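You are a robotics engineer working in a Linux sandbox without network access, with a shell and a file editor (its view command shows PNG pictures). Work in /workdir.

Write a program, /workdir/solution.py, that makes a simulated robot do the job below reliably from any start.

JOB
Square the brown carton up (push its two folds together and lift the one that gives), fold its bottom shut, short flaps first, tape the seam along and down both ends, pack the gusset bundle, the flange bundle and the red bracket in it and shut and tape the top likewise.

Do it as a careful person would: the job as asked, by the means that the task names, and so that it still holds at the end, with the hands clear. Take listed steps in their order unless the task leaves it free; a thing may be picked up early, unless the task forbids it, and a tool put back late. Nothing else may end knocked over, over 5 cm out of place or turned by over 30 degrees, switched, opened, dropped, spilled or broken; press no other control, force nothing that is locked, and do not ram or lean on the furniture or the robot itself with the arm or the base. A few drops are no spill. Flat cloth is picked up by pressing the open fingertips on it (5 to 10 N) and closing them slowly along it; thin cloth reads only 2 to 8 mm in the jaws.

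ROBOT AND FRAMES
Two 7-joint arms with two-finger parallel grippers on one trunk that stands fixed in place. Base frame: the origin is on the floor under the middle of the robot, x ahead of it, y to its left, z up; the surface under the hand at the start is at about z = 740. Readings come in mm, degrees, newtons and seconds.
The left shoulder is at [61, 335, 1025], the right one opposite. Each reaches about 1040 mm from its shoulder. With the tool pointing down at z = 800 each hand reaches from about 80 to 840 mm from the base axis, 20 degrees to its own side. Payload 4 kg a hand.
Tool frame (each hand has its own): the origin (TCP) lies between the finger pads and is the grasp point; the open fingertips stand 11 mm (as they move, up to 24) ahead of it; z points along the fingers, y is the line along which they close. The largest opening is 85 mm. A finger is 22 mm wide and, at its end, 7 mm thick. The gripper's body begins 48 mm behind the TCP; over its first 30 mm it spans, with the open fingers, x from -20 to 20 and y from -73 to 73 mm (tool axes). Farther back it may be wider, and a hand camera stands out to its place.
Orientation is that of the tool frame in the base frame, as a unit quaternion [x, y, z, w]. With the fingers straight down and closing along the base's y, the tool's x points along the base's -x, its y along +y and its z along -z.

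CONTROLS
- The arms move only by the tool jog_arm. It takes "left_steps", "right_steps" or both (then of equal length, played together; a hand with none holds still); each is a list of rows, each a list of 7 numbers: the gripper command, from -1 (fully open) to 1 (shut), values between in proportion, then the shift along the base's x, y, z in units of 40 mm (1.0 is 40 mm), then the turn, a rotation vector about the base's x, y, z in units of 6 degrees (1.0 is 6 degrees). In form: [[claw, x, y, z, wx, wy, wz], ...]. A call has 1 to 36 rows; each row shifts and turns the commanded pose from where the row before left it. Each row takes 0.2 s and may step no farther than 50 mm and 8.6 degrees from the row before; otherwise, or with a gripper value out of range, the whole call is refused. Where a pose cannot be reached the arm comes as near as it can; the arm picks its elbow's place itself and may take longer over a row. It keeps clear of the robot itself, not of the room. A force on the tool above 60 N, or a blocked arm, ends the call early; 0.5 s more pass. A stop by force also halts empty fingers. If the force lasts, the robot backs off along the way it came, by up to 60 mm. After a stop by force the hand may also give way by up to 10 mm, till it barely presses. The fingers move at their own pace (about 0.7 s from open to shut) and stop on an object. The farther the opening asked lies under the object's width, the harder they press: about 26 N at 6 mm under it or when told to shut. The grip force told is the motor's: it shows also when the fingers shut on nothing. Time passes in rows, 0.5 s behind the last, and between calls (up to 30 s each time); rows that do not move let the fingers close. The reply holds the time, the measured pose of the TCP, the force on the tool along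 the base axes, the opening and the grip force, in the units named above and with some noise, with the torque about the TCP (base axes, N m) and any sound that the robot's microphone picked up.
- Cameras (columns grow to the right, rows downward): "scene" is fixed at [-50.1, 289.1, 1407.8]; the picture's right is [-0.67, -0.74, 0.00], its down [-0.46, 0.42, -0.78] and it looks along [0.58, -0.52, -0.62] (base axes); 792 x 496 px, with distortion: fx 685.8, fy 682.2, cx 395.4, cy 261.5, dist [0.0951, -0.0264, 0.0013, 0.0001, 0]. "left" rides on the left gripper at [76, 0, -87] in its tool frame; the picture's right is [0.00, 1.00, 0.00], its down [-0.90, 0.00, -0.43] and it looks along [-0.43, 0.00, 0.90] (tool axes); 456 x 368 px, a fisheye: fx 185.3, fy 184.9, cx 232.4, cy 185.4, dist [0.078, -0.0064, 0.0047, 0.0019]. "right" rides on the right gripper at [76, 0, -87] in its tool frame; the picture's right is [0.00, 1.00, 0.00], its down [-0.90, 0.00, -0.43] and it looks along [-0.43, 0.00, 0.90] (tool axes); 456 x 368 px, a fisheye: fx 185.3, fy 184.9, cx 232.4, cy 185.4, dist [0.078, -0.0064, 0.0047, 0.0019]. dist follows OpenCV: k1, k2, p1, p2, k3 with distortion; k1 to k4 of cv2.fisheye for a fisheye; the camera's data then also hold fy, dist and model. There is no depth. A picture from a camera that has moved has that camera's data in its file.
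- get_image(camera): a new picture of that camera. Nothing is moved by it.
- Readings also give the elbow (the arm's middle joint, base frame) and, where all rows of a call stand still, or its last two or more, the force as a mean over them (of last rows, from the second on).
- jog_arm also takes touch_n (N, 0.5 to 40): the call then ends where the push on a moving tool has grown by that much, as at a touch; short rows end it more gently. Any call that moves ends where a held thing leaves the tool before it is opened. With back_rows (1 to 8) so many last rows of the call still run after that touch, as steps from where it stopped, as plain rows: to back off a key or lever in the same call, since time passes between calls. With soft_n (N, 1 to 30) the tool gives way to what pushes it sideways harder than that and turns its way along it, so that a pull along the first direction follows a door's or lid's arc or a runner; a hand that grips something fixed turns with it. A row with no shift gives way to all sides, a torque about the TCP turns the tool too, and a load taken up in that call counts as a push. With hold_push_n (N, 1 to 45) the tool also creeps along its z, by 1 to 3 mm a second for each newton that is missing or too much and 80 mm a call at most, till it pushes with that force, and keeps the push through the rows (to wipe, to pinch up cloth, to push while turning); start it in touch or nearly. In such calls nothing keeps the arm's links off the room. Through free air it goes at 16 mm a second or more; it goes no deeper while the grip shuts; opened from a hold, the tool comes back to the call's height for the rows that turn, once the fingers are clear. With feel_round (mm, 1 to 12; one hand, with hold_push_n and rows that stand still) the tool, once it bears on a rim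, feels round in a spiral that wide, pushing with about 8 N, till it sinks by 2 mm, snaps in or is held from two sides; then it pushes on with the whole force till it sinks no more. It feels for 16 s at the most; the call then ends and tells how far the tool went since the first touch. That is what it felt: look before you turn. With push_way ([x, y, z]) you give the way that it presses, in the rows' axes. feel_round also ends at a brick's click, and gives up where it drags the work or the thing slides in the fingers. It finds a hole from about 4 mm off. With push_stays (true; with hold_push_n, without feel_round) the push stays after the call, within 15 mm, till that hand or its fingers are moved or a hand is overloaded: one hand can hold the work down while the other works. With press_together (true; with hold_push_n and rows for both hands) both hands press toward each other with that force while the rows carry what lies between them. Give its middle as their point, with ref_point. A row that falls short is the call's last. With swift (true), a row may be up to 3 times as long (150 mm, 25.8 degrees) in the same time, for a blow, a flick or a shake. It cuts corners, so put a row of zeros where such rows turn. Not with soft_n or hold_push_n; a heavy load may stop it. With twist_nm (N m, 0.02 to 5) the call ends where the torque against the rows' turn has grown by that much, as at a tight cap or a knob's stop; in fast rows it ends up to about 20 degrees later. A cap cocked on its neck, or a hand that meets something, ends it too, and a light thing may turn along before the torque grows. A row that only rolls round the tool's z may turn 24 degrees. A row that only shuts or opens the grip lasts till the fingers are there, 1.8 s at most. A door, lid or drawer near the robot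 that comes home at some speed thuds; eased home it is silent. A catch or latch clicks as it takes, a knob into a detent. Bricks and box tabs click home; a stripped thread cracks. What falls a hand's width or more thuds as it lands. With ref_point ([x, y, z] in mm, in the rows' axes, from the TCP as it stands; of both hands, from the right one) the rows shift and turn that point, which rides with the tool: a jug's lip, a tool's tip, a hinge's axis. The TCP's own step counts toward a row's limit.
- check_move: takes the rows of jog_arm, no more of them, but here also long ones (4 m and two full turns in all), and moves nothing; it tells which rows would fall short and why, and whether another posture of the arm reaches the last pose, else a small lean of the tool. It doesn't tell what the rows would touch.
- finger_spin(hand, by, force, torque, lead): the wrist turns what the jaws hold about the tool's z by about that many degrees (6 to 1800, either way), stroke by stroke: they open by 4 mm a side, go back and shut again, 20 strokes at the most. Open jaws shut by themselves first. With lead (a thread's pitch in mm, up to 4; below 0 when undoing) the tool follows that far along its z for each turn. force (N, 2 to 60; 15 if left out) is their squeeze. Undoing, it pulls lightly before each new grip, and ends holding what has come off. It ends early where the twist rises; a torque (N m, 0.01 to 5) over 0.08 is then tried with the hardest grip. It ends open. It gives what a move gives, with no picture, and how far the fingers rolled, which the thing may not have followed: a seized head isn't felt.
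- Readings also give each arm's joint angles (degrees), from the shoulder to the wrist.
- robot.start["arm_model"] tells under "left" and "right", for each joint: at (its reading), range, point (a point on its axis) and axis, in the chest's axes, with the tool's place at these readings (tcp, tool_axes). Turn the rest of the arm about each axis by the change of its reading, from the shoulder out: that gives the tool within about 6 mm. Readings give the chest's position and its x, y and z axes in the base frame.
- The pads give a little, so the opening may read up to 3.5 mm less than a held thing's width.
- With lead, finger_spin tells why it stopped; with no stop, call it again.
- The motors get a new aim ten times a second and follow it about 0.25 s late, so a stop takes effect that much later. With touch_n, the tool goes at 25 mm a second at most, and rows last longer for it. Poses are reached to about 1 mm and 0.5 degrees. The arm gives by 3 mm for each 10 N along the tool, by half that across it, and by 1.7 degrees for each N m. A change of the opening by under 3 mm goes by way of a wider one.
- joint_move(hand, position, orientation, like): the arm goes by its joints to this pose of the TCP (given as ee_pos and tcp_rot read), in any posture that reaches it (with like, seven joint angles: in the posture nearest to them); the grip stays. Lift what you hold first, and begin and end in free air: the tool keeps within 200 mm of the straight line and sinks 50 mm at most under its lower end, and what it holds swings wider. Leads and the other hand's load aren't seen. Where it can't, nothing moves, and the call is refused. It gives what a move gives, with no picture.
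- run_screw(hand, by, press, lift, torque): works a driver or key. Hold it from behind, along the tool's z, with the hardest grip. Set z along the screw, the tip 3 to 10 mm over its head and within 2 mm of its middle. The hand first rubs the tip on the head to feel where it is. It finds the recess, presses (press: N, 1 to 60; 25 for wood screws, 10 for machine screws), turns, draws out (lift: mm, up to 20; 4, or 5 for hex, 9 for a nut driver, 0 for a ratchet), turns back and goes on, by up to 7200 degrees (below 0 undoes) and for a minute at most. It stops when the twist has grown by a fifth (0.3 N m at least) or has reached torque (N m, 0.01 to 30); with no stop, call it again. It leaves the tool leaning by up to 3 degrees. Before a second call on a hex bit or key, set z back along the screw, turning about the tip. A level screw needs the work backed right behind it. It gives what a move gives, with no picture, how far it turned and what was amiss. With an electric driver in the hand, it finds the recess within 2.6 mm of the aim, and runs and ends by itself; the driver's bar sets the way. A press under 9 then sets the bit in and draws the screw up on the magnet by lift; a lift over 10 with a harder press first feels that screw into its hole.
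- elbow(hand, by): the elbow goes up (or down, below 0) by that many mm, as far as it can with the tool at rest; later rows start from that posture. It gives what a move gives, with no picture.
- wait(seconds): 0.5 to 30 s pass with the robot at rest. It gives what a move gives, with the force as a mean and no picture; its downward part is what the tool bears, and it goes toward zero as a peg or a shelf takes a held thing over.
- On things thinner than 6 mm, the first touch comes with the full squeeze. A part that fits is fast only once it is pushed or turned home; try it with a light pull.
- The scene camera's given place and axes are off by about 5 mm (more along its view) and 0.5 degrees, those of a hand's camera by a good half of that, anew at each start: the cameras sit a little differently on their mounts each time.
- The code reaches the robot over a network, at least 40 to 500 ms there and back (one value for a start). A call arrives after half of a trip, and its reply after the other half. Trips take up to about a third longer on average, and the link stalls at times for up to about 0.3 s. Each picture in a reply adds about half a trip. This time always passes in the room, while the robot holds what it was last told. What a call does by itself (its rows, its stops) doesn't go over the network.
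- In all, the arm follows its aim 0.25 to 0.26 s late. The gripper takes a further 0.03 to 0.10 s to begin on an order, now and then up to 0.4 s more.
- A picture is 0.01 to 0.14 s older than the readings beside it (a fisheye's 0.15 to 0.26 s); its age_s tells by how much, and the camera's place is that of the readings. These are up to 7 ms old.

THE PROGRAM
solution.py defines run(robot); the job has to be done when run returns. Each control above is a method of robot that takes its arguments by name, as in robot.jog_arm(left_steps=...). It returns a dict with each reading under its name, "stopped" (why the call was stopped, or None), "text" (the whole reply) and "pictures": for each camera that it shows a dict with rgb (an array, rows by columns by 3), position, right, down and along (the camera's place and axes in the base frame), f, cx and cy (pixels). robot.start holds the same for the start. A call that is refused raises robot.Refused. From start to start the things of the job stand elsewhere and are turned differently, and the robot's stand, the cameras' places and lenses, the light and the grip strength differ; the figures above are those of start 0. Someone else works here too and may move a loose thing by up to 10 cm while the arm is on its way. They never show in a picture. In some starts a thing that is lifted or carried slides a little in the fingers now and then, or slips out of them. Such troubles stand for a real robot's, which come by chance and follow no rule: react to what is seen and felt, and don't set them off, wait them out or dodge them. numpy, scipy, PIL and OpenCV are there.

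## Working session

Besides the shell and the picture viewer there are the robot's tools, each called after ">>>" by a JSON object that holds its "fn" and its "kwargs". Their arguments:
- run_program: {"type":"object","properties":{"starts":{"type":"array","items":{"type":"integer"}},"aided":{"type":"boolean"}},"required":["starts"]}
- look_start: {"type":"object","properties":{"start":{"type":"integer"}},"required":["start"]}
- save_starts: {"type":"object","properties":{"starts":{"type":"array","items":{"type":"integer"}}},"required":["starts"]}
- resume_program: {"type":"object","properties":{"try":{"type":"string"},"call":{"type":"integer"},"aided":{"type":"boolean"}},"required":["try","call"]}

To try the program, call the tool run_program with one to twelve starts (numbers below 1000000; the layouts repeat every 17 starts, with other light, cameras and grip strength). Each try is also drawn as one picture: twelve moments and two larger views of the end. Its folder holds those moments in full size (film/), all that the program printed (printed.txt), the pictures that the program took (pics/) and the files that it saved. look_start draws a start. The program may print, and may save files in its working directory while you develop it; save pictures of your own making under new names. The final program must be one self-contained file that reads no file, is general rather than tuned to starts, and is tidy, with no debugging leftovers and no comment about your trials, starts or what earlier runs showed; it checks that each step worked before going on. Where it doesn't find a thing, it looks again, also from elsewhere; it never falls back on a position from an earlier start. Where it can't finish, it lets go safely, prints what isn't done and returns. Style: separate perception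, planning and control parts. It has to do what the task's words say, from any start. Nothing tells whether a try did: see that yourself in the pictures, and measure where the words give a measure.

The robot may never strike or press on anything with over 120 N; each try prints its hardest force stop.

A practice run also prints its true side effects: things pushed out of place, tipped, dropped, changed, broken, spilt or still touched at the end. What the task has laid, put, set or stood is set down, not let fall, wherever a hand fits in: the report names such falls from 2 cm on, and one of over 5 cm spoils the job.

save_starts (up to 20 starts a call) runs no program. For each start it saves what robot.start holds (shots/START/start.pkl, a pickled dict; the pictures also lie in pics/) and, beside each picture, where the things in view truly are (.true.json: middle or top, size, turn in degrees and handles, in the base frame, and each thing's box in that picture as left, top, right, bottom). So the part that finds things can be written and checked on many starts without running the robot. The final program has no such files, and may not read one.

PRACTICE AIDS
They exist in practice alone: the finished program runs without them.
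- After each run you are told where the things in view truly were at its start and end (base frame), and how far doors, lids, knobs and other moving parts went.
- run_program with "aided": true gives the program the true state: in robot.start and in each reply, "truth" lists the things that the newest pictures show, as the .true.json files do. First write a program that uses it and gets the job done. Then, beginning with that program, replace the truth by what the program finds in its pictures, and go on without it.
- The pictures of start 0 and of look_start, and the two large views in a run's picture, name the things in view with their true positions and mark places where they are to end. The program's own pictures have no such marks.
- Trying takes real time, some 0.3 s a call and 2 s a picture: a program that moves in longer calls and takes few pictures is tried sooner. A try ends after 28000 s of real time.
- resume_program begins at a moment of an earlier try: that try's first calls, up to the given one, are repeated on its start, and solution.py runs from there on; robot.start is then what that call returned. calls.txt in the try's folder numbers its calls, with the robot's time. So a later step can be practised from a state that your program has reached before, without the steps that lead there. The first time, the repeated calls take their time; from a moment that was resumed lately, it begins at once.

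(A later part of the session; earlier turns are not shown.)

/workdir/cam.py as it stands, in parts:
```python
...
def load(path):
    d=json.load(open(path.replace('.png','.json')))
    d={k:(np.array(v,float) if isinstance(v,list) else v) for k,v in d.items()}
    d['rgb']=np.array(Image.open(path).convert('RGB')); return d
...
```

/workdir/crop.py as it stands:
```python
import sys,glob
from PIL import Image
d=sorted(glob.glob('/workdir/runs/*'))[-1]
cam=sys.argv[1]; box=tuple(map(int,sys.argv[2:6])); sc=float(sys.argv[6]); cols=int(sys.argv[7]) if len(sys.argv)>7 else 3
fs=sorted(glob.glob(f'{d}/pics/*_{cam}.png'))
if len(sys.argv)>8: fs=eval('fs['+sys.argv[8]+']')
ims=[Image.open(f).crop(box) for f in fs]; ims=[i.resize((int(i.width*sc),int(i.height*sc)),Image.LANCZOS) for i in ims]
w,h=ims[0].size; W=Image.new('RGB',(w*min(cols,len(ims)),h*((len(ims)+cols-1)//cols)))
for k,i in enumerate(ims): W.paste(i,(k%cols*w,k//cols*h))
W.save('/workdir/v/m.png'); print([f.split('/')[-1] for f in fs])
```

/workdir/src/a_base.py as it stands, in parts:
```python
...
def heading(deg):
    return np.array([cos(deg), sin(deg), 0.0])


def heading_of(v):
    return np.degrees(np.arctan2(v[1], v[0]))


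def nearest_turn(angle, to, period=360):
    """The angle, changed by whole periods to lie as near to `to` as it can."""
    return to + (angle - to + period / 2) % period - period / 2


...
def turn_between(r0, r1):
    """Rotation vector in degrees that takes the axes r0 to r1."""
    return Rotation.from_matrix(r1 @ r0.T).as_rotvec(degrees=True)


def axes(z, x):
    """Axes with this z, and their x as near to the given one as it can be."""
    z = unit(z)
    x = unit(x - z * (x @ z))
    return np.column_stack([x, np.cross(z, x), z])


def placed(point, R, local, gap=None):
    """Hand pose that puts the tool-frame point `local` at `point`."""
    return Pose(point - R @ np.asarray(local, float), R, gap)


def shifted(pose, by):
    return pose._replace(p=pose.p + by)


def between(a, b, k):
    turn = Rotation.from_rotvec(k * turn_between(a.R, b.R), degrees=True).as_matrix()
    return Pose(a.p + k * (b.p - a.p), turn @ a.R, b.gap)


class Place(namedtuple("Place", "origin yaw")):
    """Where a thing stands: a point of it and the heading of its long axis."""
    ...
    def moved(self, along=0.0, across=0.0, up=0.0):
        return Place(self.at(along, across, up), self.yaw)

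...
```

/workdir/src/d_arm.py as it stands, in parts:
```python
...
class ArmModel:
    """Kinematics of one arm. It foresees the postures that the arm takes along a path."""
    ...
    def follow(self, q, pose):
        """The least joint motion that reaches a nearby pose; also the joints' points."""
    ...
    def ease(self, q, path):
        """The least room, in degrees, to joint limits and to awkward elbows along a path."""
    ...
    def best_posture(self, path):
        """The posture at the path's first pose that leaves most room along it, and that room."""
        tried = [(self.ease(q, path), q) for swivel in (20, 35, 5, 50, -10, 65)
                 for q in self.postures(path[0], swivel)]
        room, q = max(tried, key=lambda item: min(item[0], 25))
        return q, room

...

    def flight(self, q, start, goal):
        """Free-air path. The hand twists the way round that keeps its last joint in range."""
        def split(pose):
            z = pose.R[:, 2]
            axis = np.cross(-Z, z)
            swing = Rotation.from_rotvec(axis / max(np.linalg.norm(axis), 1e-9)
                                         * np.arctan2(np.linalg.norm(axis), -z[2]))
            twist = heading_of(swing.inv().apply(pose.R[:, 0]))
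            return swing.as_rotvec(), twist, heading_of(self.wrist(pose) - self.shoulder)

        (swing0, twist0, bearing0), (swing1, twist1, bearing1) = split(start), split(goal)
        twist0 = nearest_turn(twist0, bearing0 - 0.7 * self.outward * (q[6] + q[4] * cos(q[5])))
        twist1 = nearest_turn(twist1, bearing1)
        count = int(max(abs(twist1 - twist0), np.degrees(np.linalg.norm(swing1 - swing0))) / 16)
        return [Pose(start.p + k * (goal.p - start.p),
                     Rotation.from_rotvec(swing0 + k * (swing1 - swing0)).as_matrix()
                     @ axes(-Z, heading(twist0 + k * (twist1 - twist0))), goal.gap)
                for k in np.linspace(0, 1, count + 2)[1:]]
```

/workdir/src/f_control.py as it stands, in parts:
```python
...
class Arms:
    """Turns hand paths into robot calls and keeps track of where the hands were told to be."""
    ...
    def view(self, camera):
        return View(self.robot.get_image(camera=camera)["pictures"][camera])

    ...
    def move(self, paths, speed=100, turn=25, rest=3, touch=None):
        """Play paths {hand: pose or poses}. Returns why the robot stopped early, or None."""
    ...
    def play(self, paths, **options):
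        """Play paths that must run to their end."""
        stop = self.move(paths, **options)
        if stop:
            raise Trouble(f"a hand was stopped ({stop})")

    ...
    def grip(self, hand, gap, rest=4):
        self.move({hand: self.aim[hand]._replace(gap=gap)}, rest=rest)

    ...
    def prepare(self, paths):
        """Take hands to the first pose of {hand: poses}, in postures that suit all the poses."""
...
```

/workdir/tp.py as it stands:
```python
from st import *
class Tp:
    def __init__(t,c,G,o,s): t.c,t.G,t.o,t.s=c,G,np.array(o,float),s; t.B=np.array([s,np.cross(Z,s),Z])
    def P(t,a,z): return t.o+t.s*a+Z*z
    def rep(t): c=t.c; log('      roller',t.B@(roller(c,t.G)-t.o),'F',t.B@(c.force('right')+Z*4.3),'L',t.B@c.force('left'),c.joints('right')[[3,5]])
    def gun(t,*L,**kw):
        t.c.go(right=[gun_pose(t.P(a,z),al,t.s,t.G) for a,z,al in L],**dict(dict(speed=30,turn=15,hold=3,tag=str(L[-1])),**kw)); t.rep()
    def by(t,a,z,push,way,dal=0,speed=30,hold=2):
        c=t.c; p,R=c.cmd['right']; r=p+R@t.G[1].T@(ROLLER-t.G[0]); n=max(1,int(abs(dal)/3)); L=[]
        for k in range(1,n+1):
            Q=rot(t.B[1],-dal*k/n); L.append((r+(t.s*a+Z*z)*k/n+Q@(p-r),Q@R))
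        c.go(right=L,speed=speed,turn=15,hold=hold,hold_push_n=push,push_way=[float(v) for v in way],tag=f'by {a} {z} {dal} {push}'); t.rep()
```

```bash
cd /workdir/src
cat > e_paths.py <<'E'
# =============================================================================================
# Planning: hand poses
# =============================================================================================
def both_hands(pose_of, *args, **options):
    return {hand: pose_of(hand, *args, **options) for hand in HANDS}


def in_turn(steps):
    """[{hand: pose}, ...] as {hand: [poses]}."""
    return {hand: [step[hand] for step in steps] for hand in steps[0]}


def leaning(hand, carton, lean):
    """Fingers down, camera toward this hand's end of the carton, wrist leant that way."""
    outward = END[hand] * carton.along
    return axes(-outward * sin(lean) - Z * cos(lean), outward)


def clamp_from_side(hand, carton, half, roll, tilt):
    """Open fingertips on an end wall, `half` from the carton's middle, the hand behind them.

    At roll 0 the camera hangs below the hand; at 90 it faces the robot. Tilt takes the wrist
    away from the camera's side.
    """
    outward = END[hand] * carton.along
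    back = rot(-carton.along, roll) @ Z
    edge = FINGER_HALF * np.sign(tilt)
    R = axes(-outward * cos(tilt) - back * sin(tilt), -back)
    return placed(carton.origin + outward * half + back * edge, R, [-edge, 0, 21], CLAMP_GAP)


def clamp_from_above(hand, carton, half, up):
    """Open fingers flat against an end wall, pointing down."""
    return placed(carton.at(END[hand] * half, 0, up), leaning(hand, carton, 8),
                  [-FINGER_HALF, 0, 21], CLAMP_GAP)


def on_short_flap(hand, carton, angle, off=0.0, lean=25):
    """Shut fingertips on the outer face of this hand's short flap, folded in by `angle`."""
    outward, R = END[hand] * carton.along, leaning(hand, carton, lean)
    normal = outward * cos(angle) + Z * sin(angle)
    point = (carton.at(END[hand] * (HALF_LENGTH - 2), 0, SHORT_HINGE)
             + 55 * (Z * cos(angle) - outward * sin(angle)) + normal * (2 + off))
    return placed(point, R, [-FINGER_HALF * np.sign(normal @ R[:, 0]), 0, 24], 0)


def on_long_flap(hand, carton, angle, off=0.0):
    """Shut fingertips on a long flap: the left hand has the near one, the right the far one."""
    outward, R = END[hand] * carton.across, leaning(hand, carton, 45)
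    normal = outward * cos(angle) + Z * sin(angle)
    point = (carton.at(0, END[hand] * (HALF_WIDTH - 2), LONG_HINGE)
             + 58 * (Z * cos(angle) - outward * sin(angle)) + normal * (2 + off))
    return placed(point, R, [FINGER_HALF, -7 * np.sign(outward @ R[:, 1]), 24], 0)


def holding_down(carton, along, up):
    """Open left hand with a fingertip on each long flap, `up` over the shut carton's top."""
    way = heading(carton.yaw + 45)
    R = axes(way * sin(50) - Z * cos(50), Z)
    return placed(carton.at(along, 0, TOP + up), R, [-FINGER_HALF, 0, 21], 85.0)


E
cat > b_dims.py <<'E'
# =============================================================================================
# Dimensions
# =============================================================================================
BENCH = 740.0
CLEAR_HEIGHT = 1050.0       # hands at this height pass over everything on the bench
FINGER_HALF = 11.0          # half the width of a finger
CLAMP_GAP = 55.0            # opening with which two hands clamp the carton between them

# A squared carton's Place is the middle of its body; its long axis points to the right hand's end.
HALF_LENGTH, HALF_WIDTH = 114.0, 79.0
SHORT_HINGE, LONG_HINGE, TOP = 44.0, 48.0, 50.0     # heights over the middle
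FLAP = 76.0
LYING, ON_FLAPS, UPRIGHT = BENCH + HALF_WIDTH, BENCH + LONG_HINGE + FLAP, BENCH + TOP


E
echo "" > c_see.py; echo "" > g_steps.py
cat > z_dev.py <<'E'

# ======================================= DEV ==================================================
import pickle, os, glob, sys, traceback
np.set_printoptions(precision=1, suppress=True, linewidth=200)
_LOG = open('log.txt', 'a')
def log(*a): print(*a, file=_LOG, flush=True)
class Spy:
    def __init__(s, robot, n=0):
        s.r = robot; s.Refused = robot.Refused; s.start = dict(robot.start); s.n = n; s.T = {}; s.arms = None; s.quiet = False; s.fresh = []
        if 'arm_model' not in s.start: s.start['arm_model'] = pickle.load(open('/workdir/shots/0/start.pkl', 'rb'))['arm_model']
        s.truth(s.start); os.makedirs('st', exist_ok=True)
    def truth(s, r):
        if r.get('truth'): s.fresh = []
        for t in r.get('truth') or []: k = t['name'].replace('brown carton ', ''); s.T[k] = t; s.fresh.append(k)
    def __getattr__(s, name):
        def call(**kw):
            if s.arms: pickle.dump((s.arms.aim, s.T), open(f'st/{s.n}.pkl', 'wb'))
            try: r = getattr(s.r, name)(**kw)
            except s.Refused as e: log('REFUSED', name, e); raise
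            s.n += 1; s.truth(r)
            if name == 'get_image': log(f'[{s.n}] pic', kw['camera']); return r
            who = sys._getframe(1)
            while who.f_back and who.f_code.co_name in ('move', 'play', 'go', 'grip', 'wait', 'prepare', 'rise', 'change_posture'): last = who.f_code.co_name; who = who.f_back
            hs = [h for h in HANDS if h + '_steps' in kw or kw.get('hand') == h] or HANDS
            msg = f"[{s.n}] {who.f_code.co_name}{'' if name=='jog_arm' else ' '+name} {r['t']:.0f}s"
            for h in hs: msg += f" | {h[0]} {np.array(r[h+'_ee_pos']).round().astype(int)} F{np.array(r[h+'_force'])} g{r[h+'_opening']:.0f}/{r[h+'_gripper_force']:.0f} q{np.array(r[h+'_joint angles']).round().astype(int)}"
            head = ' / '.join(l for l in r['text'].split('\n') if l and not l.startswith(('t: ', 'left_', 'right_', 'chest', 'truth', 'left joints', 'right joints')))[:200]
            log(' '.join(msg.split()).replace('[ ', '['), head)
            return r
        return call
def begin(robot, run=None, n=0):
    spy = Spy(robot, n); arms = Arms(spy); spy.arms = arms
    if run:
        d = glob.glob(f'/workdir/runs/{run:03d}_*')[0]
        try:
            st = pickle.load(open(f'{d}/st/{n}.pkl', 'rb'))
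            if len(st) == 2: arms.aim = st[0]; spy.T = {**st[1], **spy.T}
            else: spy.T = {**st[2], **spy.T}
        except FileNotFoundError: log('no state')
    return spy, arms
def true_carton(spy, like=-90):
    l, r = [np.array(spy.T[k + ' wall']['centre'], float) for k in ('left', 'right')]
    return Place((l + r) / 2, nearest_turn(heading_of(r - l), like, 180))
def flaps(spy, end):
    log('    ', {k[:5] + k[-6:-4]: spy.T[k]['now'] for k in spy.fresh if 'now' in spy.T[k] and (end in k or 'left wall' in k)}, [(spy.T[k]['centre'], spy.T[k]['yaw'], spy.T[k]['tilt']) for k in spy.fresh if k == 'brown carton'])
E
cat > ../build.sh <<'E'
#!/bin/bash
# build.sh [test file]: final program without an argument, else with the dev tail and the test
cd /workdir
cat src/[a-y]_*.py > solution.py
if [ -n "$1" ]; then cat src/z_dev.py "$1" >> solution.py; fi
python3 -m py_compile solution.py
E
chmod +x ../build.sh
cat > c_see.py <<'E'
class View:
    def __init__(self, picture): self.picture = picture


E
cat > ../lg.sh <<'E'
#!/bin/bash
# lg.sh [run] [width]
d=$(ls -d /workdir/runs/${1:-}* | tail -1)
cut -c1-${2:-230} $d/log.txt
tail -${3:-6} $d/printed.txt
E
cd ..; cat > t.py <<'E'
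def run(robot):
    spy,arms=begin(robot,45,188); c=Place(np.array([440.5,-160,864]),-90)
    up=c.moved(up=65); down=Place(np.array([440.5,-160,UPRIGHT]),-90)
    S=lambda c,half,roll,tilt: both_hands(clamp_from_side,c,half,roll,tilt)
    carry=[S(up,105,0,t) for t in (35,25,15,5,0)]+[S(up,105,r,0) for r in range(15,181,15)]+[S(up,105,180,t) for t in (-5,-15,-25,-35)]
    arms.prepare(in_turn([S(c.moved(up=90),150,0,35),S(c,135,0,35)]+carry+[S(down,105,180,-35),S(down.moved(up=170),160,180,-35)]))
    arms.go(S(c,135,0,35))
    arms.play(S(c,105,0,35),speed=30)
    arms.play(carry[0],speed=60); arms.view('scene'); flaps(spy,'top')
    for a,b in ((1,5),(5,11),(11,17),(17,21)): arms.play(in_turn(carry[a:b]),turn=30); arms.view('scene'); flaps(spy,'top')
    for z in (40,10,3,-1): arms.play(S(down.moved(up=z),105,180,-35),speed=80)
    arms.move(S(down,135,180,-35),speed=40); arms.go(S(down.moved(up=170),160,180,-35)); arms.view('scene'); flaps(spy,'top'); log(true_carton(spy))
E
./build.sh t.py
```

```text
(no output)
```

>>> {"fn": "resume_program", "kwargs": {"try": "045_start10", "call": 188, "aided": true}}

```text
start 10: the program crashed; ended at 411 s after 0 calls; force stops 0; side effects: none; picture: runs/046_start10/film.png
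truly, at the start (base frame, mm): brown carton middle [458.0, -94.0, 742.0], turned -76.0 degrees; gusset bundle middle [661.0, 126.0, 754.0], turned 86.0 degrees; brown carton inside top [417.0, -104.0, 818.0], turned -76.0 degrees; flange bundle middle [567.0, 133.0, 757.0], turned 86.0 degrees; red bracket middle [472.0, 140.0, 763.0], turned 86.0 degrees; brown carton back wall middle [494.0, -240.0, 751.0], turned to 178.0 degrees (shut 90.0, open 0.0); brown carton back bottom flap middle [410.0, -260.0, 751.0], turned to 0.0 degrees (shut 90.0, open 0.0); green goods tray middle [567.0, 133.0, 745.0], turned 86.0 degrees; brown carton back top flap middle [577.0, -219.0, 751.0], turned to 0.0 degrees (shut 90.0, open 0.0); brown carton front bottom flap middle [374.0, -115.0, 742.0], turned to 0.0 degrees (shut 90.0, open 0.0); carton leaflet middle [754.0, -243.0, 873.0], turned -85.0 degrees; brown carton left wall middle [449.0, -60.0, 748.0], turned to 2.0 degrees (shut 90.0, open 0.0); brown carton front top flap middle [542.0, -74.0, 742.0], turned to 0.0 degrees (shut 90.0, open 0.0); brown carton left bottom flap middle [369.0, -80.0, 748.0], turned to 0.0 degrees (shut 90.0, open 0.0); red tape gun middle [450.0, -487.0, 769.0], turned 13.0 degrees; brown carton left top flap middle [530.0, -40.0, 748.0], turned to 0.0 degrees (shut 90.0, open 0.0)
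truly, at the end (base frame, mm): brown carton middle [364.0, -160.0, 864.0], turned -90.0 degrees; gusset bundle middle [661.0, 126.0, 754.0], turned 86.0 degrees; brown carton inside top [440.0, -160.0, 906.0], turned -90.0 degrees; flange bundle middle [567.0, 133.0, 757.0], turned 86.0 degrees; red bracket middle [472.0, 140.0, 763.0], turned 86.0 degrees; brown carton left bottom flap middle [440.0, -86.0, 904.0], turned to 95.7 degrees (shut 90.0, open 0.0); brown carton right bottom flap middle [441.0, -234.0, 904.0], turned to 96.0 degrees (shut 90.0, open 0.0); brown carton right wall middle [441.0, -272.0, 864.0], turned to 90.0 degrees (shut 90.0, open 0.0); brown carton left wall middle [440.0, -48.0, 864.0], turned to 90.0 degrees (shut 90.0, open 0.0); brown carton back bottom flap middle [479.0, -159.0, 912.0], turned to 90.6 degrees (shut 90.0, open 0.0); brown carton front bottom flap middle [402.0, -160.0, 912.0], turned to 90.7 degrees (shut 90.0, open 0.0); brown carton back wall middle [517.0, -159.0, 864.0], turned to 90.0 degrees (shut 90.0, open 0.0); brown carton right top flap middle [441.0, -272.0, 782.0], turned to -0.0 degrees (shut 90.0, open 0.0); brown carton left top flap middle [440.0, -48.0, 782.0], turned to -0.0 degrees (shut 90.0, open 0.0); brown carton front top flap middle [364.0, -160.0, 778.0], turned to 0.8 degrees (shut 90.0, open 0.0); red tape gun middle [445.0, -488.0, 769.0], turned 13.0 degrees
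truly, parts that move: brown carton back wall turns from 90 (shut) to 0 (open) degrees: 178 at the start, 90 to 178 on the way, 90 at the end; brown carton back bottom flap turns from 90 (shut) to 0 (open) degrees: 0 at the start, 0 to 90.7 on the way, 90.6 at the end; brown carton back top flap turns from 90 (shut) to 0 (open) degrees: 0 at the start, 0 to 0.7 on the way, 0.6 at the end; brown carton front bottom flap turns from 90 (shut) to 0 (open) degrees: 0 at the start, 0 to 90.7 on the way, 90.7 at the end; brown carton left wall turns from 90 (shut) to 0 (open) degrees: 2 at the start, 2 to 90 on the way, 90 at the end; brown carton front top flap turns from 90 (shut) to 0 (open) degrees: 0 at the start, 0 to 0.8 on the way, 0.8 at the end; brown carton left bottom flap turns from 90 (shut) to 0 (open) degrees: 0 at the start, 0 to 95.9 on the way, 95.7 at the end; brown carton left top flap turns from 90 (shut) to 0 (open) degrees: 0 at the start, 0 to 0 on the way, -0 at the end
Traceback (most recent call last):
  File "solution.py", line 535, in run
    arms.prepare(in_turn([S(c.moved(up=90),150,0,35),S(c,135,0,35)]+carry+[S(down,105,180,-35),S(down.moved(up=170),160,180,-35)]))
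    ~~~~~~~~~~~~^^^^^^^^^^^^^^^^^^^^^^^^^^^^^^^^^^^^^^^^^^^^^^^^^^^^^^^^^^^^^^^^^^^^^^^^^^^^^^^^^^^^^^^^^^^^^^^^^^^^^^^^^^^^^^^^^^^
  File "solution.py", line 459, in prepare
    self.rise(hand)
    ~~~~~~~~~^^^^^^
  File "solution.py", line 447, in rise
    self.move(goals, speed=220, rest=1)
    ~~~~~~~~~^^^^^^^^^^^^^^^^^^^^^^^^^^
  File "solution.py", line 401, in move
    self.note(self.robot.jog_arm(**steps, **options))
              ~~~~~~~~~~~~~~~~~~^^^^^^^^^^^^^^^^^^^^
  File "solution.py", line 501, in call
    if s.arms: pickle.dump((s.arms.aim, s.T), open(f'st/{s.n}.pkl', 'wb'))
               ~~~~~~~~~~~^^^^^^^^^^^^^^^^^^^^^^^^^^^^^^^^^^^^^^^^^^^^^^^^
_pickle.PicklingError: Can't pickle <class '<run_path>.Pose'>: import of module '<run_path>' failed
```

```bash
cd /workdir; ./lg.sh
```

```text
    self.note(self.robot.jog_arm(**steps, **options))
              ~~~~~~~~~~~~~~~~~~^^^^^^^^^^^^^^^^^^^^
  File "solution.py", line 501, in call
    if s.arms: pickle.dump((s.arms.aim, s.T), open(f'st/{s.n}.pkl', 'wb'))
               ~~~~~~~~~~~^^^^^^^^^^^^^^^^^^^^^^^^^^^^^^^^^^^^^^^^^^^^^^^^
_pickle.PicklingError: Can't pickle <class '<run_path>.Pose'>: import of module '<run_path>' failed
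```

```bash
cd /workdir; sed -i "s/pickle.dump((s.arms.aim, s.T)/pickle.dump(({h: tuple(a) for h, a in s.arms.aim.items()}, s.T)/; s/arms.aim = st\[0\];/arms.aim = {h: Pose(*a) for h, a in st[0].items()};/" src/z_dev.py
cat >> t.py <<'E'
    for k in ('gusset bundle','flange bundle','red bracket'):
        g=spy.T[k]; pl=Place(np.array(g['centre'],float),nearest_turn(g['yaw'],0,180))
        R=axes(-Z,pl.along); arms.prepare({'left':[Pose(pl.at(0,0,150),R,85),Pose(pl.at(0,0,60),R)]}); arms.go({'left':Pose(pl.at(-10,0,60),R)}); arms.view('left')
E
./build.sh t.py
```

```text
(no output)
```

>>> {"fn": "resume_program", "kwargs": {"try": "045_start10", "call": 188, "aided": true}}

```text
start 10: the program crashed; ended at 452 s after 9 calls; force stops 0; side effects: none; picture: runs/047_start10/film.png
truly, at the start (base frame, mm): brown carton middle [458.0, -94.0, 742.0], turned -76.0 degrees; gusset bundle middle [661.0, 126.0, 754.0], turned 86.0 degrees; brown carton inside top [417.0, -104.0, 818.0], turned -76.0 degrees; flange bundle middle [567.0, 133.0, 757.0], turned 86.0 degrees; red bracket middle [472.0, 140.0, 763.0], turned 86.0 degrees; brown carton back wall middle [494.0, -240.0, 751.0], turned to 178.0 degrees (shut 90.0, open 0.0); brown carton back bottom flap middle [410.0, -260.0, 751.0], turned to 0.0 degrees (shut 90.0, open 0.0); green goods tray middle [567.0, 133.0, 745.0], turned 86.0 degrees; brown carton back top flap middle [577.0, -219.0, 751.0], turned to 0.0 degrees (shut 90.0, open 0.0); brown carton front bottom flap middle [374.0, -115.0, 742.0], turned to 0.0 degrees (shut 90.0, open 0.0); carton leaflet middle [754.0, -243.0, 873.0], turned -85.0 degrees; brown carton left wall middle [449.0, -60.0, 748.0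], turned to 2.0 degrees (shut 90.0, open 0.0); brown carton front top flap middle [542.0, -74.0, 742.0], turned to 0.0 degrees (shut 90.0, open 0.0); brown carton left bottom flap middle [369.0, -80.0, 748.0], turned to 0.0 degrees (shut 90.0, open 0.0); red tape gun middle [450.0, -487.0, 769.0], turned 13.0 degrees; brown carton left top flap middle [530.0, -40.0, 748.0], turned to 0.0 degrees (shut 90.0, open 0.0)
truly, at the end (base frame, mm): brown carton middle [364.0, -160.0, 864.0], turned -90.0 degrees; gusset bundle middle [661.0, 126.0, 754.0], turned 86.0 degrees; brown carton inside top [440.0, -160.0, 906.0], turned -90.0 degrees; flange bundle middle [567.0, 133.0, 757.0], turned 86.0 degrees; red bracket middle [472.0, 140.0, 763.0], turned 86.0 degrees; brown carton right bottom flap middle [441.0, -234.0, 904.0], turned to 96.0 degrees (shut 90.0, open 0.0); brown carton left bottom flap middle [440.0, -86.0, 904.0], turned to 95.7 degrees (shut 90.0, open 0.0); brown carton right wall middle [441.0, -272.0, 864.0], turned to 90.0 degrees (shut 90.0, open 0.0); brown carton left wall middle [440.0, -48.0, 864.0], turned to 90.0 degrees (shut 90.0, open 0.0); brown carton front bottom flap middle [402.0, -160.0, 912.0], turned to 90.7 degrees (shut 90.0, open 0.0); brown carton back bottom flap middle [479.0, -159.0, 912.0], turned to 90.6 degrees (shut 90.0, open 0.0); brown carton right top flap middle [441.0, -272.0, 782.0], turned to -0.0 degrees (shut 90.0, open 0.0); brown carton left top flap middle [440.0, -48.0, 782.0], turned to -0.0 degrees (shut 90.0, open 0.0); brown carton back wall middle [517.0, -159.0, 864.0], turned to 90.0 degrees (shut 90.0, open 0.0); red tape gun middle [445.0, -488.0, 769.0], turned 13.0 degrees; brown carton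 front top flap middle [364.0, -160.0, 778.0], turned to 0.8 degrees (shut 90.0, open 0.0)
truly, parts that move: brown carton back wall turns from 90 (shut) to 0 (open) degrees: 178 at the start, 90 to 178 on the way, 90 at the end; brown carton back bottom flap turns from 90 (shut) to 0 (open) degrees: 0 at the start, 0 to 90.6 on the way, 90.6 at the end; brown carton back top flap turns from 90 (shut) to 0 (open) degrees: 0 at the start, 0 to 0.6 on the way, 0.6 at the end; brown carton front bottom flap turns from 90 (shut) to 0 (open) degrees: 0 at the start, 0 to 90.7 on the way, 90.7 at the end; brown carton left wall turns from 90 (shut) to 0 (open) degrees: 2 at the start, 2 to 90 on the way, 90 at the end; brown carton front top flap turns from 90 (shut) to 0 (open) degrees: 0 at the start, 0 to 0.8 on the way, 0.8 at the end; brown carton left bottom flap turns from 90 (shut) to 0 (open) degrees: 0 at the start, 0 to 95.7 on the way, 95.7 at the end; brown carton left top flap turns from 90 (shut) to 0 (open) degrees: 0 at the start, 0 to 0 on the way, -0 at the end
Traceback (most recent call last):
  File "solution.py", line 535, in run
    arms.prepare(in_turn([S(c.moved(up=90),150,0,35),S(c,135,0,35)]+carry+[S(down,105,180,-35),S(down.moved(up=170),160,180,-35)]))
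    ~~~~~~~~~~~~^^^^^^^^^^^^^^^^^^^^^^^^^^^^^^^^^^^^^^^^^^^^^^^^^^^^^^^^^^^^^^^^^^^^^^^^^^^^^^^^^^^^^^^^^^^^^^^^^^^^^^^^^^^^^^^^^^^
  File "solution.py", line 462, in prepare
    self.go(flying)
    ~~~~~~~^^^^^^^^
  File "solution.py", line 434, in go
    raise Trouble(f"the {off[0]} hand cannot get to where it is needed")
<run_path>.Trouble: the left hand cannot get to where it is needed
```

```bash
cd /workdir; ./lg.sh
```

```text
[189] run 413s | l [440 -22 1049] F[-0.6 0.8 -0.2] g86/0 q[79 48 92 75 -58 101 -91] 
[190] run joint_move 424s | l [440 14 1050] F[0. -0.2 0.6] g86/0 q[-24 26 -46 108 130 -47 107] 
[191] run 426s | r [440 -298 1050] F[0.3 0.4 -0.6] g85/0 q[-141 -16 -123 94 -22 80 -68] 
[192] run joint_move 438s | r [440 -333 1050] F[-0.4 0.1 0.1] g85/0 q[-57 32 -36 94 148 -84 123] 
[193] run 446s | l [441 13 985] F[-0.1 -0.3 -0.7] g56/0 q[5 26 -6 114 110 -56 -151] | r [440 -333 984] F[0. -0.4 -0.5] g55/0 q[-56 38 -34 99 150 -76 128] 
[194] run 449s | l [440 14 978] F[-0.7 0.6 -0.2] g56/0 q[44 33 49 116 97 -82 -176] | r [441 -333 976] F[-0.9 0.2 -0.3] g55/0 q[-56 39 -34 100 150 -75 129] left hand out of reach, approached as far as the arm can: row 5 (row 5: joi
[195] run 450s | l [440 13 978] F[0.5 0.9 1.1] g56/0 q[53 41 66 116 93 -95 -175] | r [440 -334 975] F[0.4 -0.5 0.3] g55/0 q[-56 39 -34 100 150 -75 129] left hand out of reach, approached as far as the arm can: row 1 (row 1: joint 
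[196] run 451s | l [440 13 977] F[-0.7 -0.5 0.1] g56/0 q[53 41 66 116 93 -95 -175] | r [440 -334 974] F[0.4 0.5 0.1] g55/0 q[-56 39 -34 100 150 -75 129] left hand out of reach, approached as far as the arm can: row 1 (row 1: joint
[197] run 452s | l [440 13 978] F[-0.5 0.6 0.3] g56/0 q[53 41 66 116 93 -95 -175] | r [440 -334 974] F[0.7 0.1 -0.4] g55/0 q[-56 39 -34 100 150 -75 129] left hand out of reach, approached as far as the arm can: row 1 (row 1: joint
  File "solution.py", line 462, in prepare
    self.go(flying)
    ~~~~~~~^^^^^^^^
  File "solution.py", line 434, in go
    raise Trouble(f"the {off[0]} hand cannot get to where it is needed")
<run_path>.Trouble: the left hand cannot get to where it is needed
```

```bash
cd /workdir; cat > off.py <<'E'
import pickle,time,glob
exec(''.join(open(f).read() for f in sorted(glob.glob('/workdir/src/[a-y]_*.py'))))
np.set_printoptions(precision=1,suppress=True,linewidth=200)
def start(n): return pickle.load(open(f'/workdir/shots/{n}/start.pkl','rb'))
M={h:ArmModel(start(10),h) for h in HANDS}
def trace(m,q,path):
    Q=[q]; b=path[0]
    for g in path:
        for k in np.linspace(0,1,int(max(np.linalg.norm(g.p-b.p)/35,np.linalg.norm(turn_between(b.R,g.R))/8))+2)[1:]: q,_=m.follow(q,between(b,g,k)); Q.append(q)
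        b=g
    return np.array(Q)
def report(paths):
    for h,path in paths.items():
        q,room=M[h].best_posture(path); Q=trace(M[h],q,path); print(h,round(room,1),'q0',q.round(),'\n   min',Q.min(0).round(),'max',Q.max(0).round(),'D',round(min(map(M[h].stretch,path))),round(max(map(M[h].stretch,path))))
E
cat > v/t2.py <<'E'
exec(open('/workdir/off.py').read())
for x,y in ((440,-160),(440,-190),(470,-190)):
    c=Place(np.array([x,y,864.]),-90)
    up=c.moved(up=65); down=Place(np.array([x,y,UPRIGHT]),-90)
    S=lambda c,half,roll,tilt: both_hands(clamp_from_side,c,half,roll,tilt)
    carry=[S(up,105,0,t) for t in (35,25,15,5,0)]+[S(up,105,-r,0) for r in range(15,181,15)]+[S(up,105,180,t) for t in (-5,-15,-25,-35)]
    report(in_turn([S(c.moved(up=160),150,0,35),S(c,135,0,35)]+carry+[S(down,105,180,-35),S(down.moved(up=170),160,180,-35)]))
E
python3 v/t2.py
```

```text
left 1.4 q0 [ 28.  21.  25. 111. -72.  70. -55.] 
   min [  13.   21.    8.  111. -104.   64.  -55.] max [ 43.  61.  42. 120. -72. 107. 172.] D 386 431
right 14.7 q0 [-41.  29.  -9.  96. -40.  90. -46.] 
   min [-71.  29. -63.  96. -49.  44. -46.] max [-37.  84.  -9. 108.  -2.  90. 121.] D 435 494
left 3.4 q0 [ 32.  22.  24. 110. -74.  67. -57.] 
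   min [  17.   22.    7.  110. -111.   61.  -57.] max [ 51.  62.  49. 119. -74. 111. 168.] D 393 436
right 14.3 q0 [-43.  31.  -9.  93. -38.  93. -45.] 
   min [-73.  31. -64.  93. -47.  49. -45.] max [-39.  85.  -9. 105.   2.  93. 119.] D 450 510
left 5.0 q0 [ 28.  25.  22. 104. -73.  69. -59.] 
   min [  15.   25.    4.  104. -110.   61.  -59.] max [ 45.  61.  42. 113. -73. 105. 165.] D 422 463
right 15.3 q0 [-40.  34.  -8.  87. -40.  94. -48.] 
   min [-68.  34. -62.  87. -49.  51. -48.] max [-37.  84.  -8.  99.  -1.  94. 120.] D 475 533
```

```bash
cd /workdir; cat > v/t2.py <<'E'
exec(open('/workdir/off.py').read())
x,y=440,-180
for off,T in ((0,25),(15,35),(25,35),(35,35),(-15,35)):
    c=Place(np.array([x,y,864.]),-90)
    up=c.moved(up=65); down=Place(np.array([x,y,UPRIGHT]),-90)
    S=lambda c,half,roll,tilt: both_hands(clamp_from_side,c,half,roll+off,tilt)
    carry=[S(up,105,0,t) for t in (T,15,5,0)]+[S(up,105,-r,0) for r in range(15,181,15)]+[S(up,105,180,t) for t in (-5,-15,-T)]
    print(off,T); report(in_turn([S(c.moved(up=160),150,0,T),S(c,135,0,T)]+carry+[S(down,105,180,-T),S(down.moved(up=170),160,180,-T)]))
E
python3 v/t2.py
```

```text
0 25
left 2.8 q0 [ 24.  26.  22. 115. -83.  75. -43.] 
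   min [  16.   26.    8.  115. -110.   72.  -43.] max [ 42.  64.  44. 120. -83. 110. 169.] D 388 410
right 16.4 q0 [-44.  36.  -8.  94. -43.  97. -40.] 
   min [-72.  36. -60.  94. -49.  54. -40.] max [-40.  83.  -7. 103.  -5.  97. 123.] D 459 503
15 35
left 8.1 q0 [ 25.  27.  20. 102. -68.  78. -72.] 
   min [  13.   27.    3.  102. -107.   69.  -72.] max [ 39.  60.  38. 117. -68. 105. 156.] D 400 476
right 15.6 q0 [-38.  35.  -8.  86. -36. 100. -61.] 
   min [-71.  35. -61.  86. -48.  59. -61.] max [-34.  83.  -8.  99.   1. 100. 107.] D 482 541
25 35
left 11.3 q0 [  4.  31.  -9.  96. -58.  73. -87.] 
   min [ -6.  31. -24.  96. -96.  56. -87.] max [ 11.  63.  -5. 116. -58.  74. 152.] D 400 500
right 12.1 q0 [-35.  39.  -7.  80. -35. 105. -71.] 
   min [-71.  39. -59.  80. -49.  67. -71.] max [-32.  82.  -7.  99.   1. 105.  98.] D 482 562
35 35
left 16.4 q0 [  4.  36.  -8.  91. -57.  79. -95.] 
   min [ -5.  36. -22.  91. -97.  64. -95.] max [ 11.  62.  -3. 116. -57.  79. 142.] D 400 522
right 6.7 q0 [-33.  43.  -7.  76. -34. 110. -80.] 
   min [-70.  43. -58.  76. -50.  70. -80.] max [-30.  81.  -6.  99.   1. 110.  90.] D 482 582
-15 35
left 2.6 q0 [-24.  24. -50. 117. -65.  32. -48.] 
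   min [ -33.   24.  -79.  115. -118.  -22.  -48.] max [-16. 100. -47. 125. -26.  33. 146.] D 347 400
right 13.6 q0 [-47.  27. -10. 102. -44.  86. -28.] 
   min [-80.  27. -66.  97. -48.  36. -28.] max [-44.  86. -10. 114.  -1.  91. 133.] D 404 482
```

```bash
cd /workdir; python3 - <<'E'
s=open('src/d_arm.py').read()
i=s.index('    def flight(')
s=s[:i]+'''    def flight(self, q, start, goal):
        """Free-air path. The hand twists the long way round where the short way has no room."""
        def split(R):
            axis = np.cross(-Z, R[:, 2])
            size = np.linalg.norm(axis)
            swing = Rotation.from_rotvec(axis / max(size, 1e-9) * np.arctan2(size, -R[2, 2]))
            return swing.as_rotvec(degrees=True), heading_of(swing.inv().apply(R[:, 0]))

        def path(twist):
            count = int(max(abs(twist), np.linalg.norm(swing1 - swing0)) / 16)
            return [Pose(start.p + k * (goal.p - start.p),
                         Rotation.from_rotvec(swing0 + k * (swing1 - swing0), True).as_matrix()
                         @ axes(-Z, heading(twist0 + k * twist)), goal.gap)
                    for k in np.linspace(0, 1, count + 2)[1:]]

        (swing0, twist0), (swing1, twist1) = split(start.R), split(goal.R)
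        short = nearest_turn(twist1 - twist0, 0)
        if abs(short) < 45:
            return path(short)
        ways = [path(short), path(short - 360 * np.sign(short))]
        return max(ways, key=lambda way: min(self.ease(q, [start] + way), 8))


'''
open('src/d_arm.py','w').write(s)
s=open('t.py').read()
s=s.replace("c,half,roll,tilt)\n","c,half,20-roll,tilt)\n")
open('t.py','w').write(s)
E
./build.sh t.py
```

```text
(no output)
```

>>> {"fn": "resume_program", "kwargs": {"try": "045_start10", "call": 188, "aided": true}}

```text
start 10: the program ran to its end; ended at 484 s after 35 calls; force stops 0; side effects: none; picture: runs/048_start10/film.png
truly, at the start (base frame, mm): brown carton middle [458.0, -94.0, 742.0], turned -76.0 degrees; gusset bundle middle [661.0, 126.0, 754.0], turned 86.0 degrees; brown carton inside top [417.0, -104.0, 818.0], turned -76.0 degrees; flange bundle middle [567.0, 133.0, 757.0], turned 86.0 degrees; red bracket middle [472.0, 140.0, 763.0], turned 86.0 degrees; brown carton back wall middle [494.0, -240.0, 751.0], turned to 178.0 degrees (shut 90.0, open 0.0); brown carton back bottom flap middle [410.0, -260.0, 751.0], turned to 0.0 degrees (shut 90.0, open 0.0); green goods tray middle [567.0, 133.0, 745.0], turned 86.0 degrees; brown carton back top flap middle [577.0, -219.0, 751.0], turned to 0.0 degrees (shut 90.0, open 0.0); brown carton front bottom flap middle [374.0, -115.0, 742.0], turned to 0.0 degrees (shut 90.0, open 0.0); carton leaflet middle [754.0, -243.0, 873.0], turned -85.0 degrees; brown carton left wall middle [449.0, -60.0, 748.0], turned to 2.0 degrees (shut 90.0, open 0.0); brown carton front top flap middle [542.0, -74.0, 742.0], turned to 0.0 degrees (shut 90.0, open 0.0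); brown carton left bottom flap middle [369.0, -80.0, 748.0], turned to 0.0 degrees (shut 90.0, open 0.0); red tape gun middle [450.0, -487.0, 769.0], turned 13.0 degrees; brown carton left top flap middle [530.0, -40.0, 748.0], turned to 0.0 degrees (shut 90.0, open 0.0)
truly, at the end (base frame, mm): brown carton middle [519.0, -160.0, 790.0], turned -90.0 degrees; gusset bundle middle [661.0, 126.0, 754.0], turned 86.0 degrees; brown carton inside top [443.0, -160.0, 748.0], turned -90.0 degrees; flange bundle middle [567.0, 133.0, 757.0], turned 86.0 degrees; red bracket middle [472.0, 140.0, 763.0], turned 86.0 degrees; brown carton right top flap middle [442.0, -272.0, 872.0], turned to -0.0 degrees (shut 90.0, open 0.0); green goods tray middle [567.0, 133.0, 745.0], turned 86.0 degrees; brown carton left wall middle [443.0, -48.0, 790.0], turned to 90.0 degrees (shut 90.0, open 0.0); brown carton left top flap middle [443.0, -48.0, 872.0], turned to -0.0 degrees (shut 90.0, open 0.0); brown carton right wall middle [442.0, -272.0, 790.0], turned to 90.0 degrees (shut 90.0, open 0.0); brown carton front top flap middle [519.0, -160.0, 876.0], turned to 0.5 degrees (shut 90.0, open 0.0); brown carton back top flap middle [367.0, -159.0, 876.0], turned to 1.3 degrees (shut 90.0, open 0.0); brown carton left bottom flap middle [443.0, -86.0, 748.0], turned to 94.2 degrees (shut 90.0, open 0.0); red tape gun middle [445.0, -488.0, 769.0], turned 13.0 degrees; brown carton right bottom flap middle [442.0, -233.0, 749.0], turned to 94.4 degrees (shut 90.0, open 0.0); brown carton back wall middle [366.0, -159.0, 790.0], turned to 90.0 degrees (shut 90.0, open 0.0)
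truly, parts that move: brown carton back wall turns from 90 (shut) to 0 (open) degrees: 178 at the start, 90 to 178 on the way, 90 at the end; brown carton back bottom flap turns from 90 (shut) to 0 (open) degrees: 0 at the start, 0 to 90.6 on the way, 90.4 at the end; brown carton back top flap turns from 90 (shut) to 0 (open) degrees: 0 at the start, 0 to 1.4 on the way, 1.3 at the end; brown carton front bottom flap turns from 90 (shut) to 0 (open) degrees: 0 at the start, 0 to 90.7 on the way, 90.6 at the end; brown carton left wall turns from 90 (shut) to 0 (open) degrees: 2 at the start, 2 to 90 on the way, 90 at the end; brown carton front top flap turns from 90 (shut) to 0 (open) degrees: 0 at the start, 0 to 0.8 on the way, 0.5 at the end; brown carton left bottom flap turns from 90 (shut) to 0 (open) degrees: 0 at the start, 0 to 95.7 on the way, 94.2 at the end; brown carton left top flap turns from 90 (shut) to 0 (open) degrees: 0 at the start, 0 to 0 on the way, -0 at the end
```

```bash
cd /workdir; ./lg.sh
```

```text
[189] run 413s | l [440 -23 1049] F[-0.6 0.8 -0.2] g86/0 q[79 48 92 75 -58 101 -90] 
[190] run joint_move 417s | l [445 14 1050] F[0. -0.2 0.6] g86/0 q[22 28 20 98 -66 84 -77] 
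[191] run 418s | r [440 -298 1050] F[0.4 0.4 -0.6] g85/0 q[-142 -17 -123 94 -22 80 -68] 
[192] run joint_move 424s | r [445 -334 1050] F[-0.3 -0.9 -0.1] g85/0 q[-36 35 -9 84 -36 101 -68] 
[193] run 426s | l [447 13 964] F[-0.2 -0.2 -0.6] g55/0 q[20 36 18 104 -70 78 -65] | r [445 -334 968] F[-0.6 0. -0.7] g55/0 q[-35 42 -8 90 -35 92 -60] 
[194] run 428s | l [444 -1 876] F[-0.3 -0.1 0.8] g55/0 q[20 46 16 106 -76 73 -53] | r [446 -317 877] F[-0.3 -0.2 0.5] g55/0 q[-33 50 -7 94 -36 81 -54] 
[195] run 430s | l [447 -24 877] F[0.1 12.8 1.8] g56/2 q[22 46 15 105 -78 72 -56] | r [446 -295 877] F[-0.2 -12.4 -0.5] g56/3 q[-31 49 -8 96 -37 79 -54] 
[196] run 432s | l [447 -24 942] F[-0.7 11.9 -1.1] g56/2 q[23 39 16 103 -73 74 -65] | r [446 -296 942] F[0.7 -12.2 -1.1] g56/3 q[-31 42 -8 95 -37 85 -60] 
[197] pic scene
     {'left t ': 90.0, 'rightp ': -0.0, 'left p ': -0.0, 'back p ': 1.4, 'frontp ': 0.5} [([364.0, -160.0, 929.0], -90.0, 90)]
[198] run 435s | l [443 -28 927] F[1. 12.8 -0.6] g57/5 q[10 59 4 117 -98 92 -25] | r [442 -293 928] F[0.3 -14.6 0.7] g56/4 q[-45 63 -14 100 -50 92 -42] 
[199] pic scene
     {'left t ': 90.0, 'rightp ': -0.0, 'left p ': -0.0, 'back p ': 1.4, 'frontp ': 0.5} [([365.0, -160.0, 927.0], -90.0, 90)]
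[200] run 440s | l [442 -28 928] F[-0.6 13.6 0.1] g56/3 q[14 59 10 117 -100 97 65] | r [442 -294 927] F[-0.6 -13.8 0.6] g56/4 q[-58 69 -35 100 -39 79 36] 
[201] pic scene
     {'left t ': 90.0, 'rightp ': -0.0, 'left p ': -0.0, 'back p ': 1.4, 'frontp ': 0.5} [([442.0, -161.0, 849.0], -90.0, 0)]
[202] run 445s | l [442 -28 928] F[0.1 12.4 -0.3] g56/3 q[16 59 12 117 -101 99 154] | r [443 -293 928] F[1. -11.5 0.7] g56/3 q[-70 83 -60 99 -18 67 104] 
[203] pic scene
     {'left t ': 90.0, 'left p ': -0.0, 'rightp ': -0.0, 'back p ': 1.3, 'frontp ': 0.5} [([522.0, -161.0, 927.0], -90.0, 90)]
[204] run 448s | l [448 -24 940] F[0. 13. 0.4] g56/3 q[29 40 25 103 -76 79 117] | r [448 -295 941] F[1.1 -12.1 -0.6] g55/2 q[-58 57 -58 94 -8 72 90] 
[205] pic scene
     {'left t ': 90.0, 'left p ': -0.0, 'rightp ': -0.0, 'frontp ': 0.5, 'back p ': 1.3} [([522.0, -160.0, 928.0], -90.0, 90)]
[206] run 450s | l [447 -24 842] F[-1.2 13. 0. ] g56/2 q[28 52 23 105 -83 76 130] | r [446 -296 842] F[1.5 -12.6 0.1] g55/3 q[-56 67 -52 96 -2 63 95] 
[207] run 452s | l [448 -24 814] F[-0.5 12.6 0.3] g56/3 q[27 56 22 104 -85 76 133] | r [446 -295 813] F[0.5 -12.4 -1.4] g55/2 q[-55 70 -50 95 -1 61 96] 
[208] run 454s | l [447 -24 805] F[-0.6 13. -0.6] g56/3 q[27 56 22 104 -85 75 134] | r [446 -295 806] F[0.5 -13.5 -0.9] g55/3 q[-55 71 -50 95 -1 61 96] 
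[209] run 455s | l [447 -24 802] F[0.1 12.7 1.1] g56/2 q[27 57 22 104 -86 76 134] | r [446 -296 802] F[-1. -11. 1.5] g55/3 q[-54 71 -50 95 0 61 97] 
[210] run 456s | l [445 -19 803] F[0.3 0.2 0. ] g55/0 q[26 57 22 105 -85 76 135] | r [446 -301 804] F[0.7 -0.3 -0.4] g55/0 q[-55 71 -50 94 0 62 97] stopped in row 4 (left hand): the held thing left the tool; the commanded pose is 
[211] run 458s | l [446 25 975] F[0.1 -0.1 0.9] g55/0 q[26 36 28 104 -71 85 117] | r [445 -343 973] F[0.1 0.2 0.4] g55/0 q[-61 56 -57 87 -8 82 90] 
[212] pic scene
     {'rightp ': -0.0, 'left p ': -0.0, 'left t ': 90.0, 'frontp ': 0.5, 'back p ': 1.3} [([519.0, -160.0, 790.0], -90.0, 90)]
Place(origin=array([ 442.5, -160. ,  790. ]), yaw=np.float64(-90.25578303073927))
[213] run 460s | l [445 25 1053] F[-0.2 0.8 -0.3] g55/0 q[26 28 29 99 -67 88 105] 
[214] run joint_move 472s | l [604 146 1050] F[0.7 -1.1 0.1] g55/0 q[8 40 -26 50 16 92 -114] 
[215] run 474s | l [660 127 904] F[-0.1 -0.1 -0.4] g85/0 q[9 54 -24 52 20 78 -115] 
[216] run 476s | l [661 117 813] F[-0.4 0.3 1.5] g85/0 q[10 59 -22 57 20 67 -116] 
[217] pic left
[218] run 478s | l [569 133 906] F[-0.3 0. 1. ] g85/0 q[7 42 -25 76 18 66 -120] 
[219] run 479s | l [567 122 816] F[0. 0.2 0.8] g85/0 q[9 48 -24 82 22 55 -124] 
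[220] pic left
[221] run 482s | l [471 140 913] F[0.1 0.6 0.6] g85/0 q[6 31 -28 96 16 58 -126] 
[222] run 483s | l [470 128 824] F[-0.4 -0.2 0. ] g85/0 q[10 39 -25 101 22 45 -131] 
[223] pic left
```

```bash
cd /workdir; python3 crop.py left 110 40 360 290 2.5 3
```

```text
['266_left.png', '269_left.png', '273_left.png']
```

View /workdir/v/m.png

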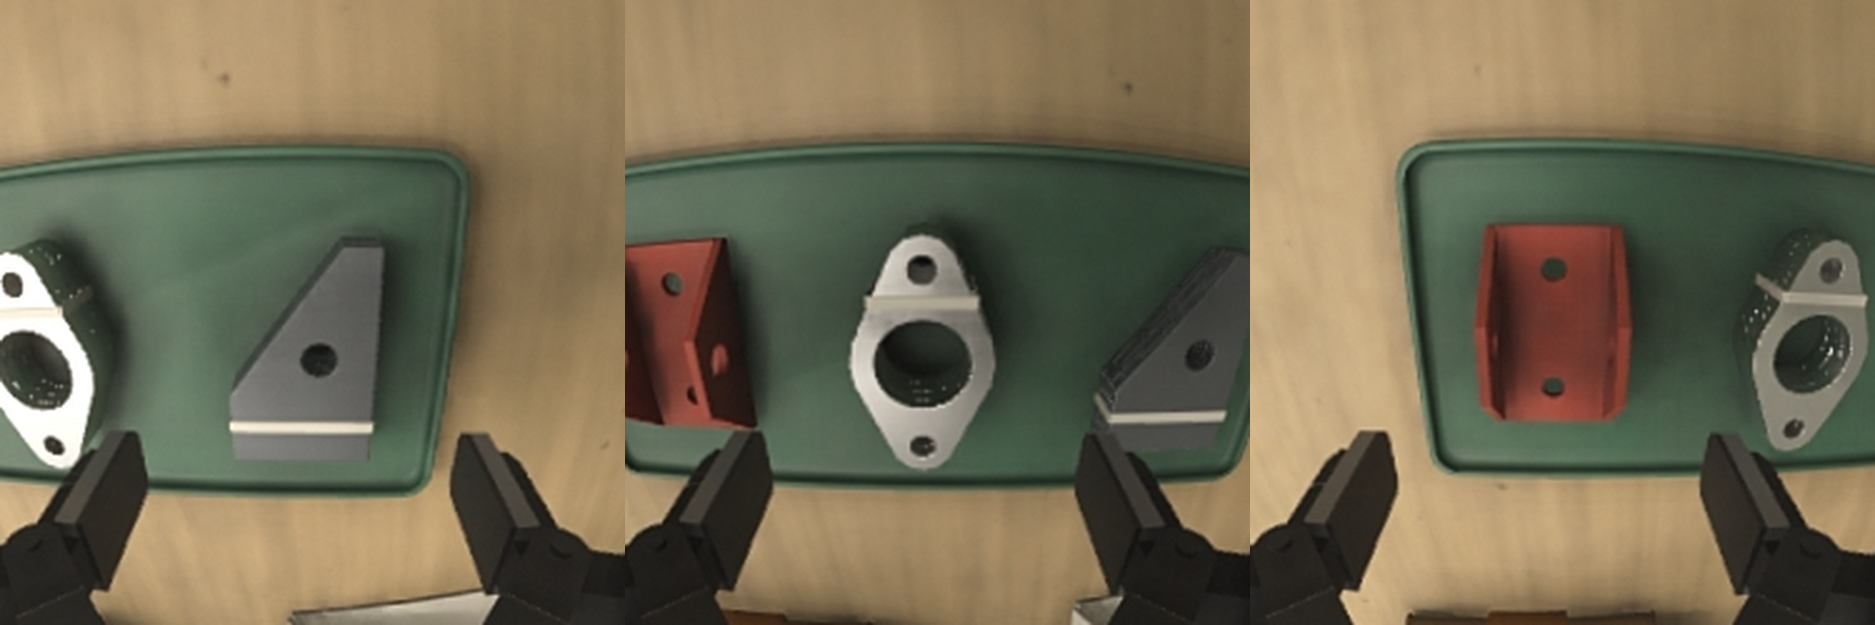

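```bash
cd /workdir; cat > t.py <<'E'
def run(robot):
    spy,arms=begin(robot,48,223); c=true_carton(spy); L='left'
    arms.go({'right':Pose(np.array([430,-430,1050.]),arms.aim['right'].R)})
    for k,along,tips,slot,tilt in (('gusset bundle',-25,5,55,18),('flange bundle',0,5,-55,-18),('red bracket',0,12,0,0)):
        g=spy.T[k]; pl=Place(np.array([*g['centre'][:2],745.]),86); R=axes(-Z,pl.along)
        pick=Pose(pl.at(along,0,tips+22.5),R,72)
        Rc=rot(c.across,-tilt)@axes(-Z,c.across); put=Pose(c.at(slot,-18,-42+tips+22.5),Rc)
        over=Pose(c.at(slot*.3,-18,190),Rc); lift=shifted(pick,Z*210)._replace(gap=None)
        arms.prepare({L:[shifted(pick,Z*90),pick,lift,over,put]})
        arms.move({L:pick},speed=80); arms.grip(L,30,rest=5); arms.move({L:lift},speed=150); arms.view(L); log(spy.T[k])
        arms.go({L:over}); arms.view(L)
        arms.move({L:Pose(c.at(slot*.5,-18,80),Rc)},speed=100); arms.move({L:shifted(put,Z*22)},speed=60)
        arms.move({L:shifted(put,-Z*8)},speed=25,touch=5); arms.view('scene')
        arms.move({L:shifted(arms.aim[L],Z*1)._replace(gap=60)},rest=4); arms.move({L:shifted(arms.aim[L],-Rc[:,2]*60)},speed=60); arms.move({L:over},speed=150); arms.view(L); log(spy.T[k],true_carton(spy))
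    c=true_carton(spy)
    F=lambda a,**k: both_hands(on_short_flap,c,a,**k)
    angs=(0,15,30,45,60,75,90,105,120,130)
    arms.go({L:shifted(F(0,off=25)[L],Z*130)})
    arms.prepare(in_turn([{h:shifted(p,Z*110) for h,p in F(0,off=20).items()},F(0,off=20)]+[F(a) for a in angs]))
    arms.go(F(0,off=15))
    for a in (30,60,90,110,120,130,135,140):
        arms.move(in_turn([F(a-15),F(a)] if a<100 else [F(a)]),speed=60); arms.view('scene'); flaps(spy,'top')
E
./build.sh t.py
```

```text
(no output)
```

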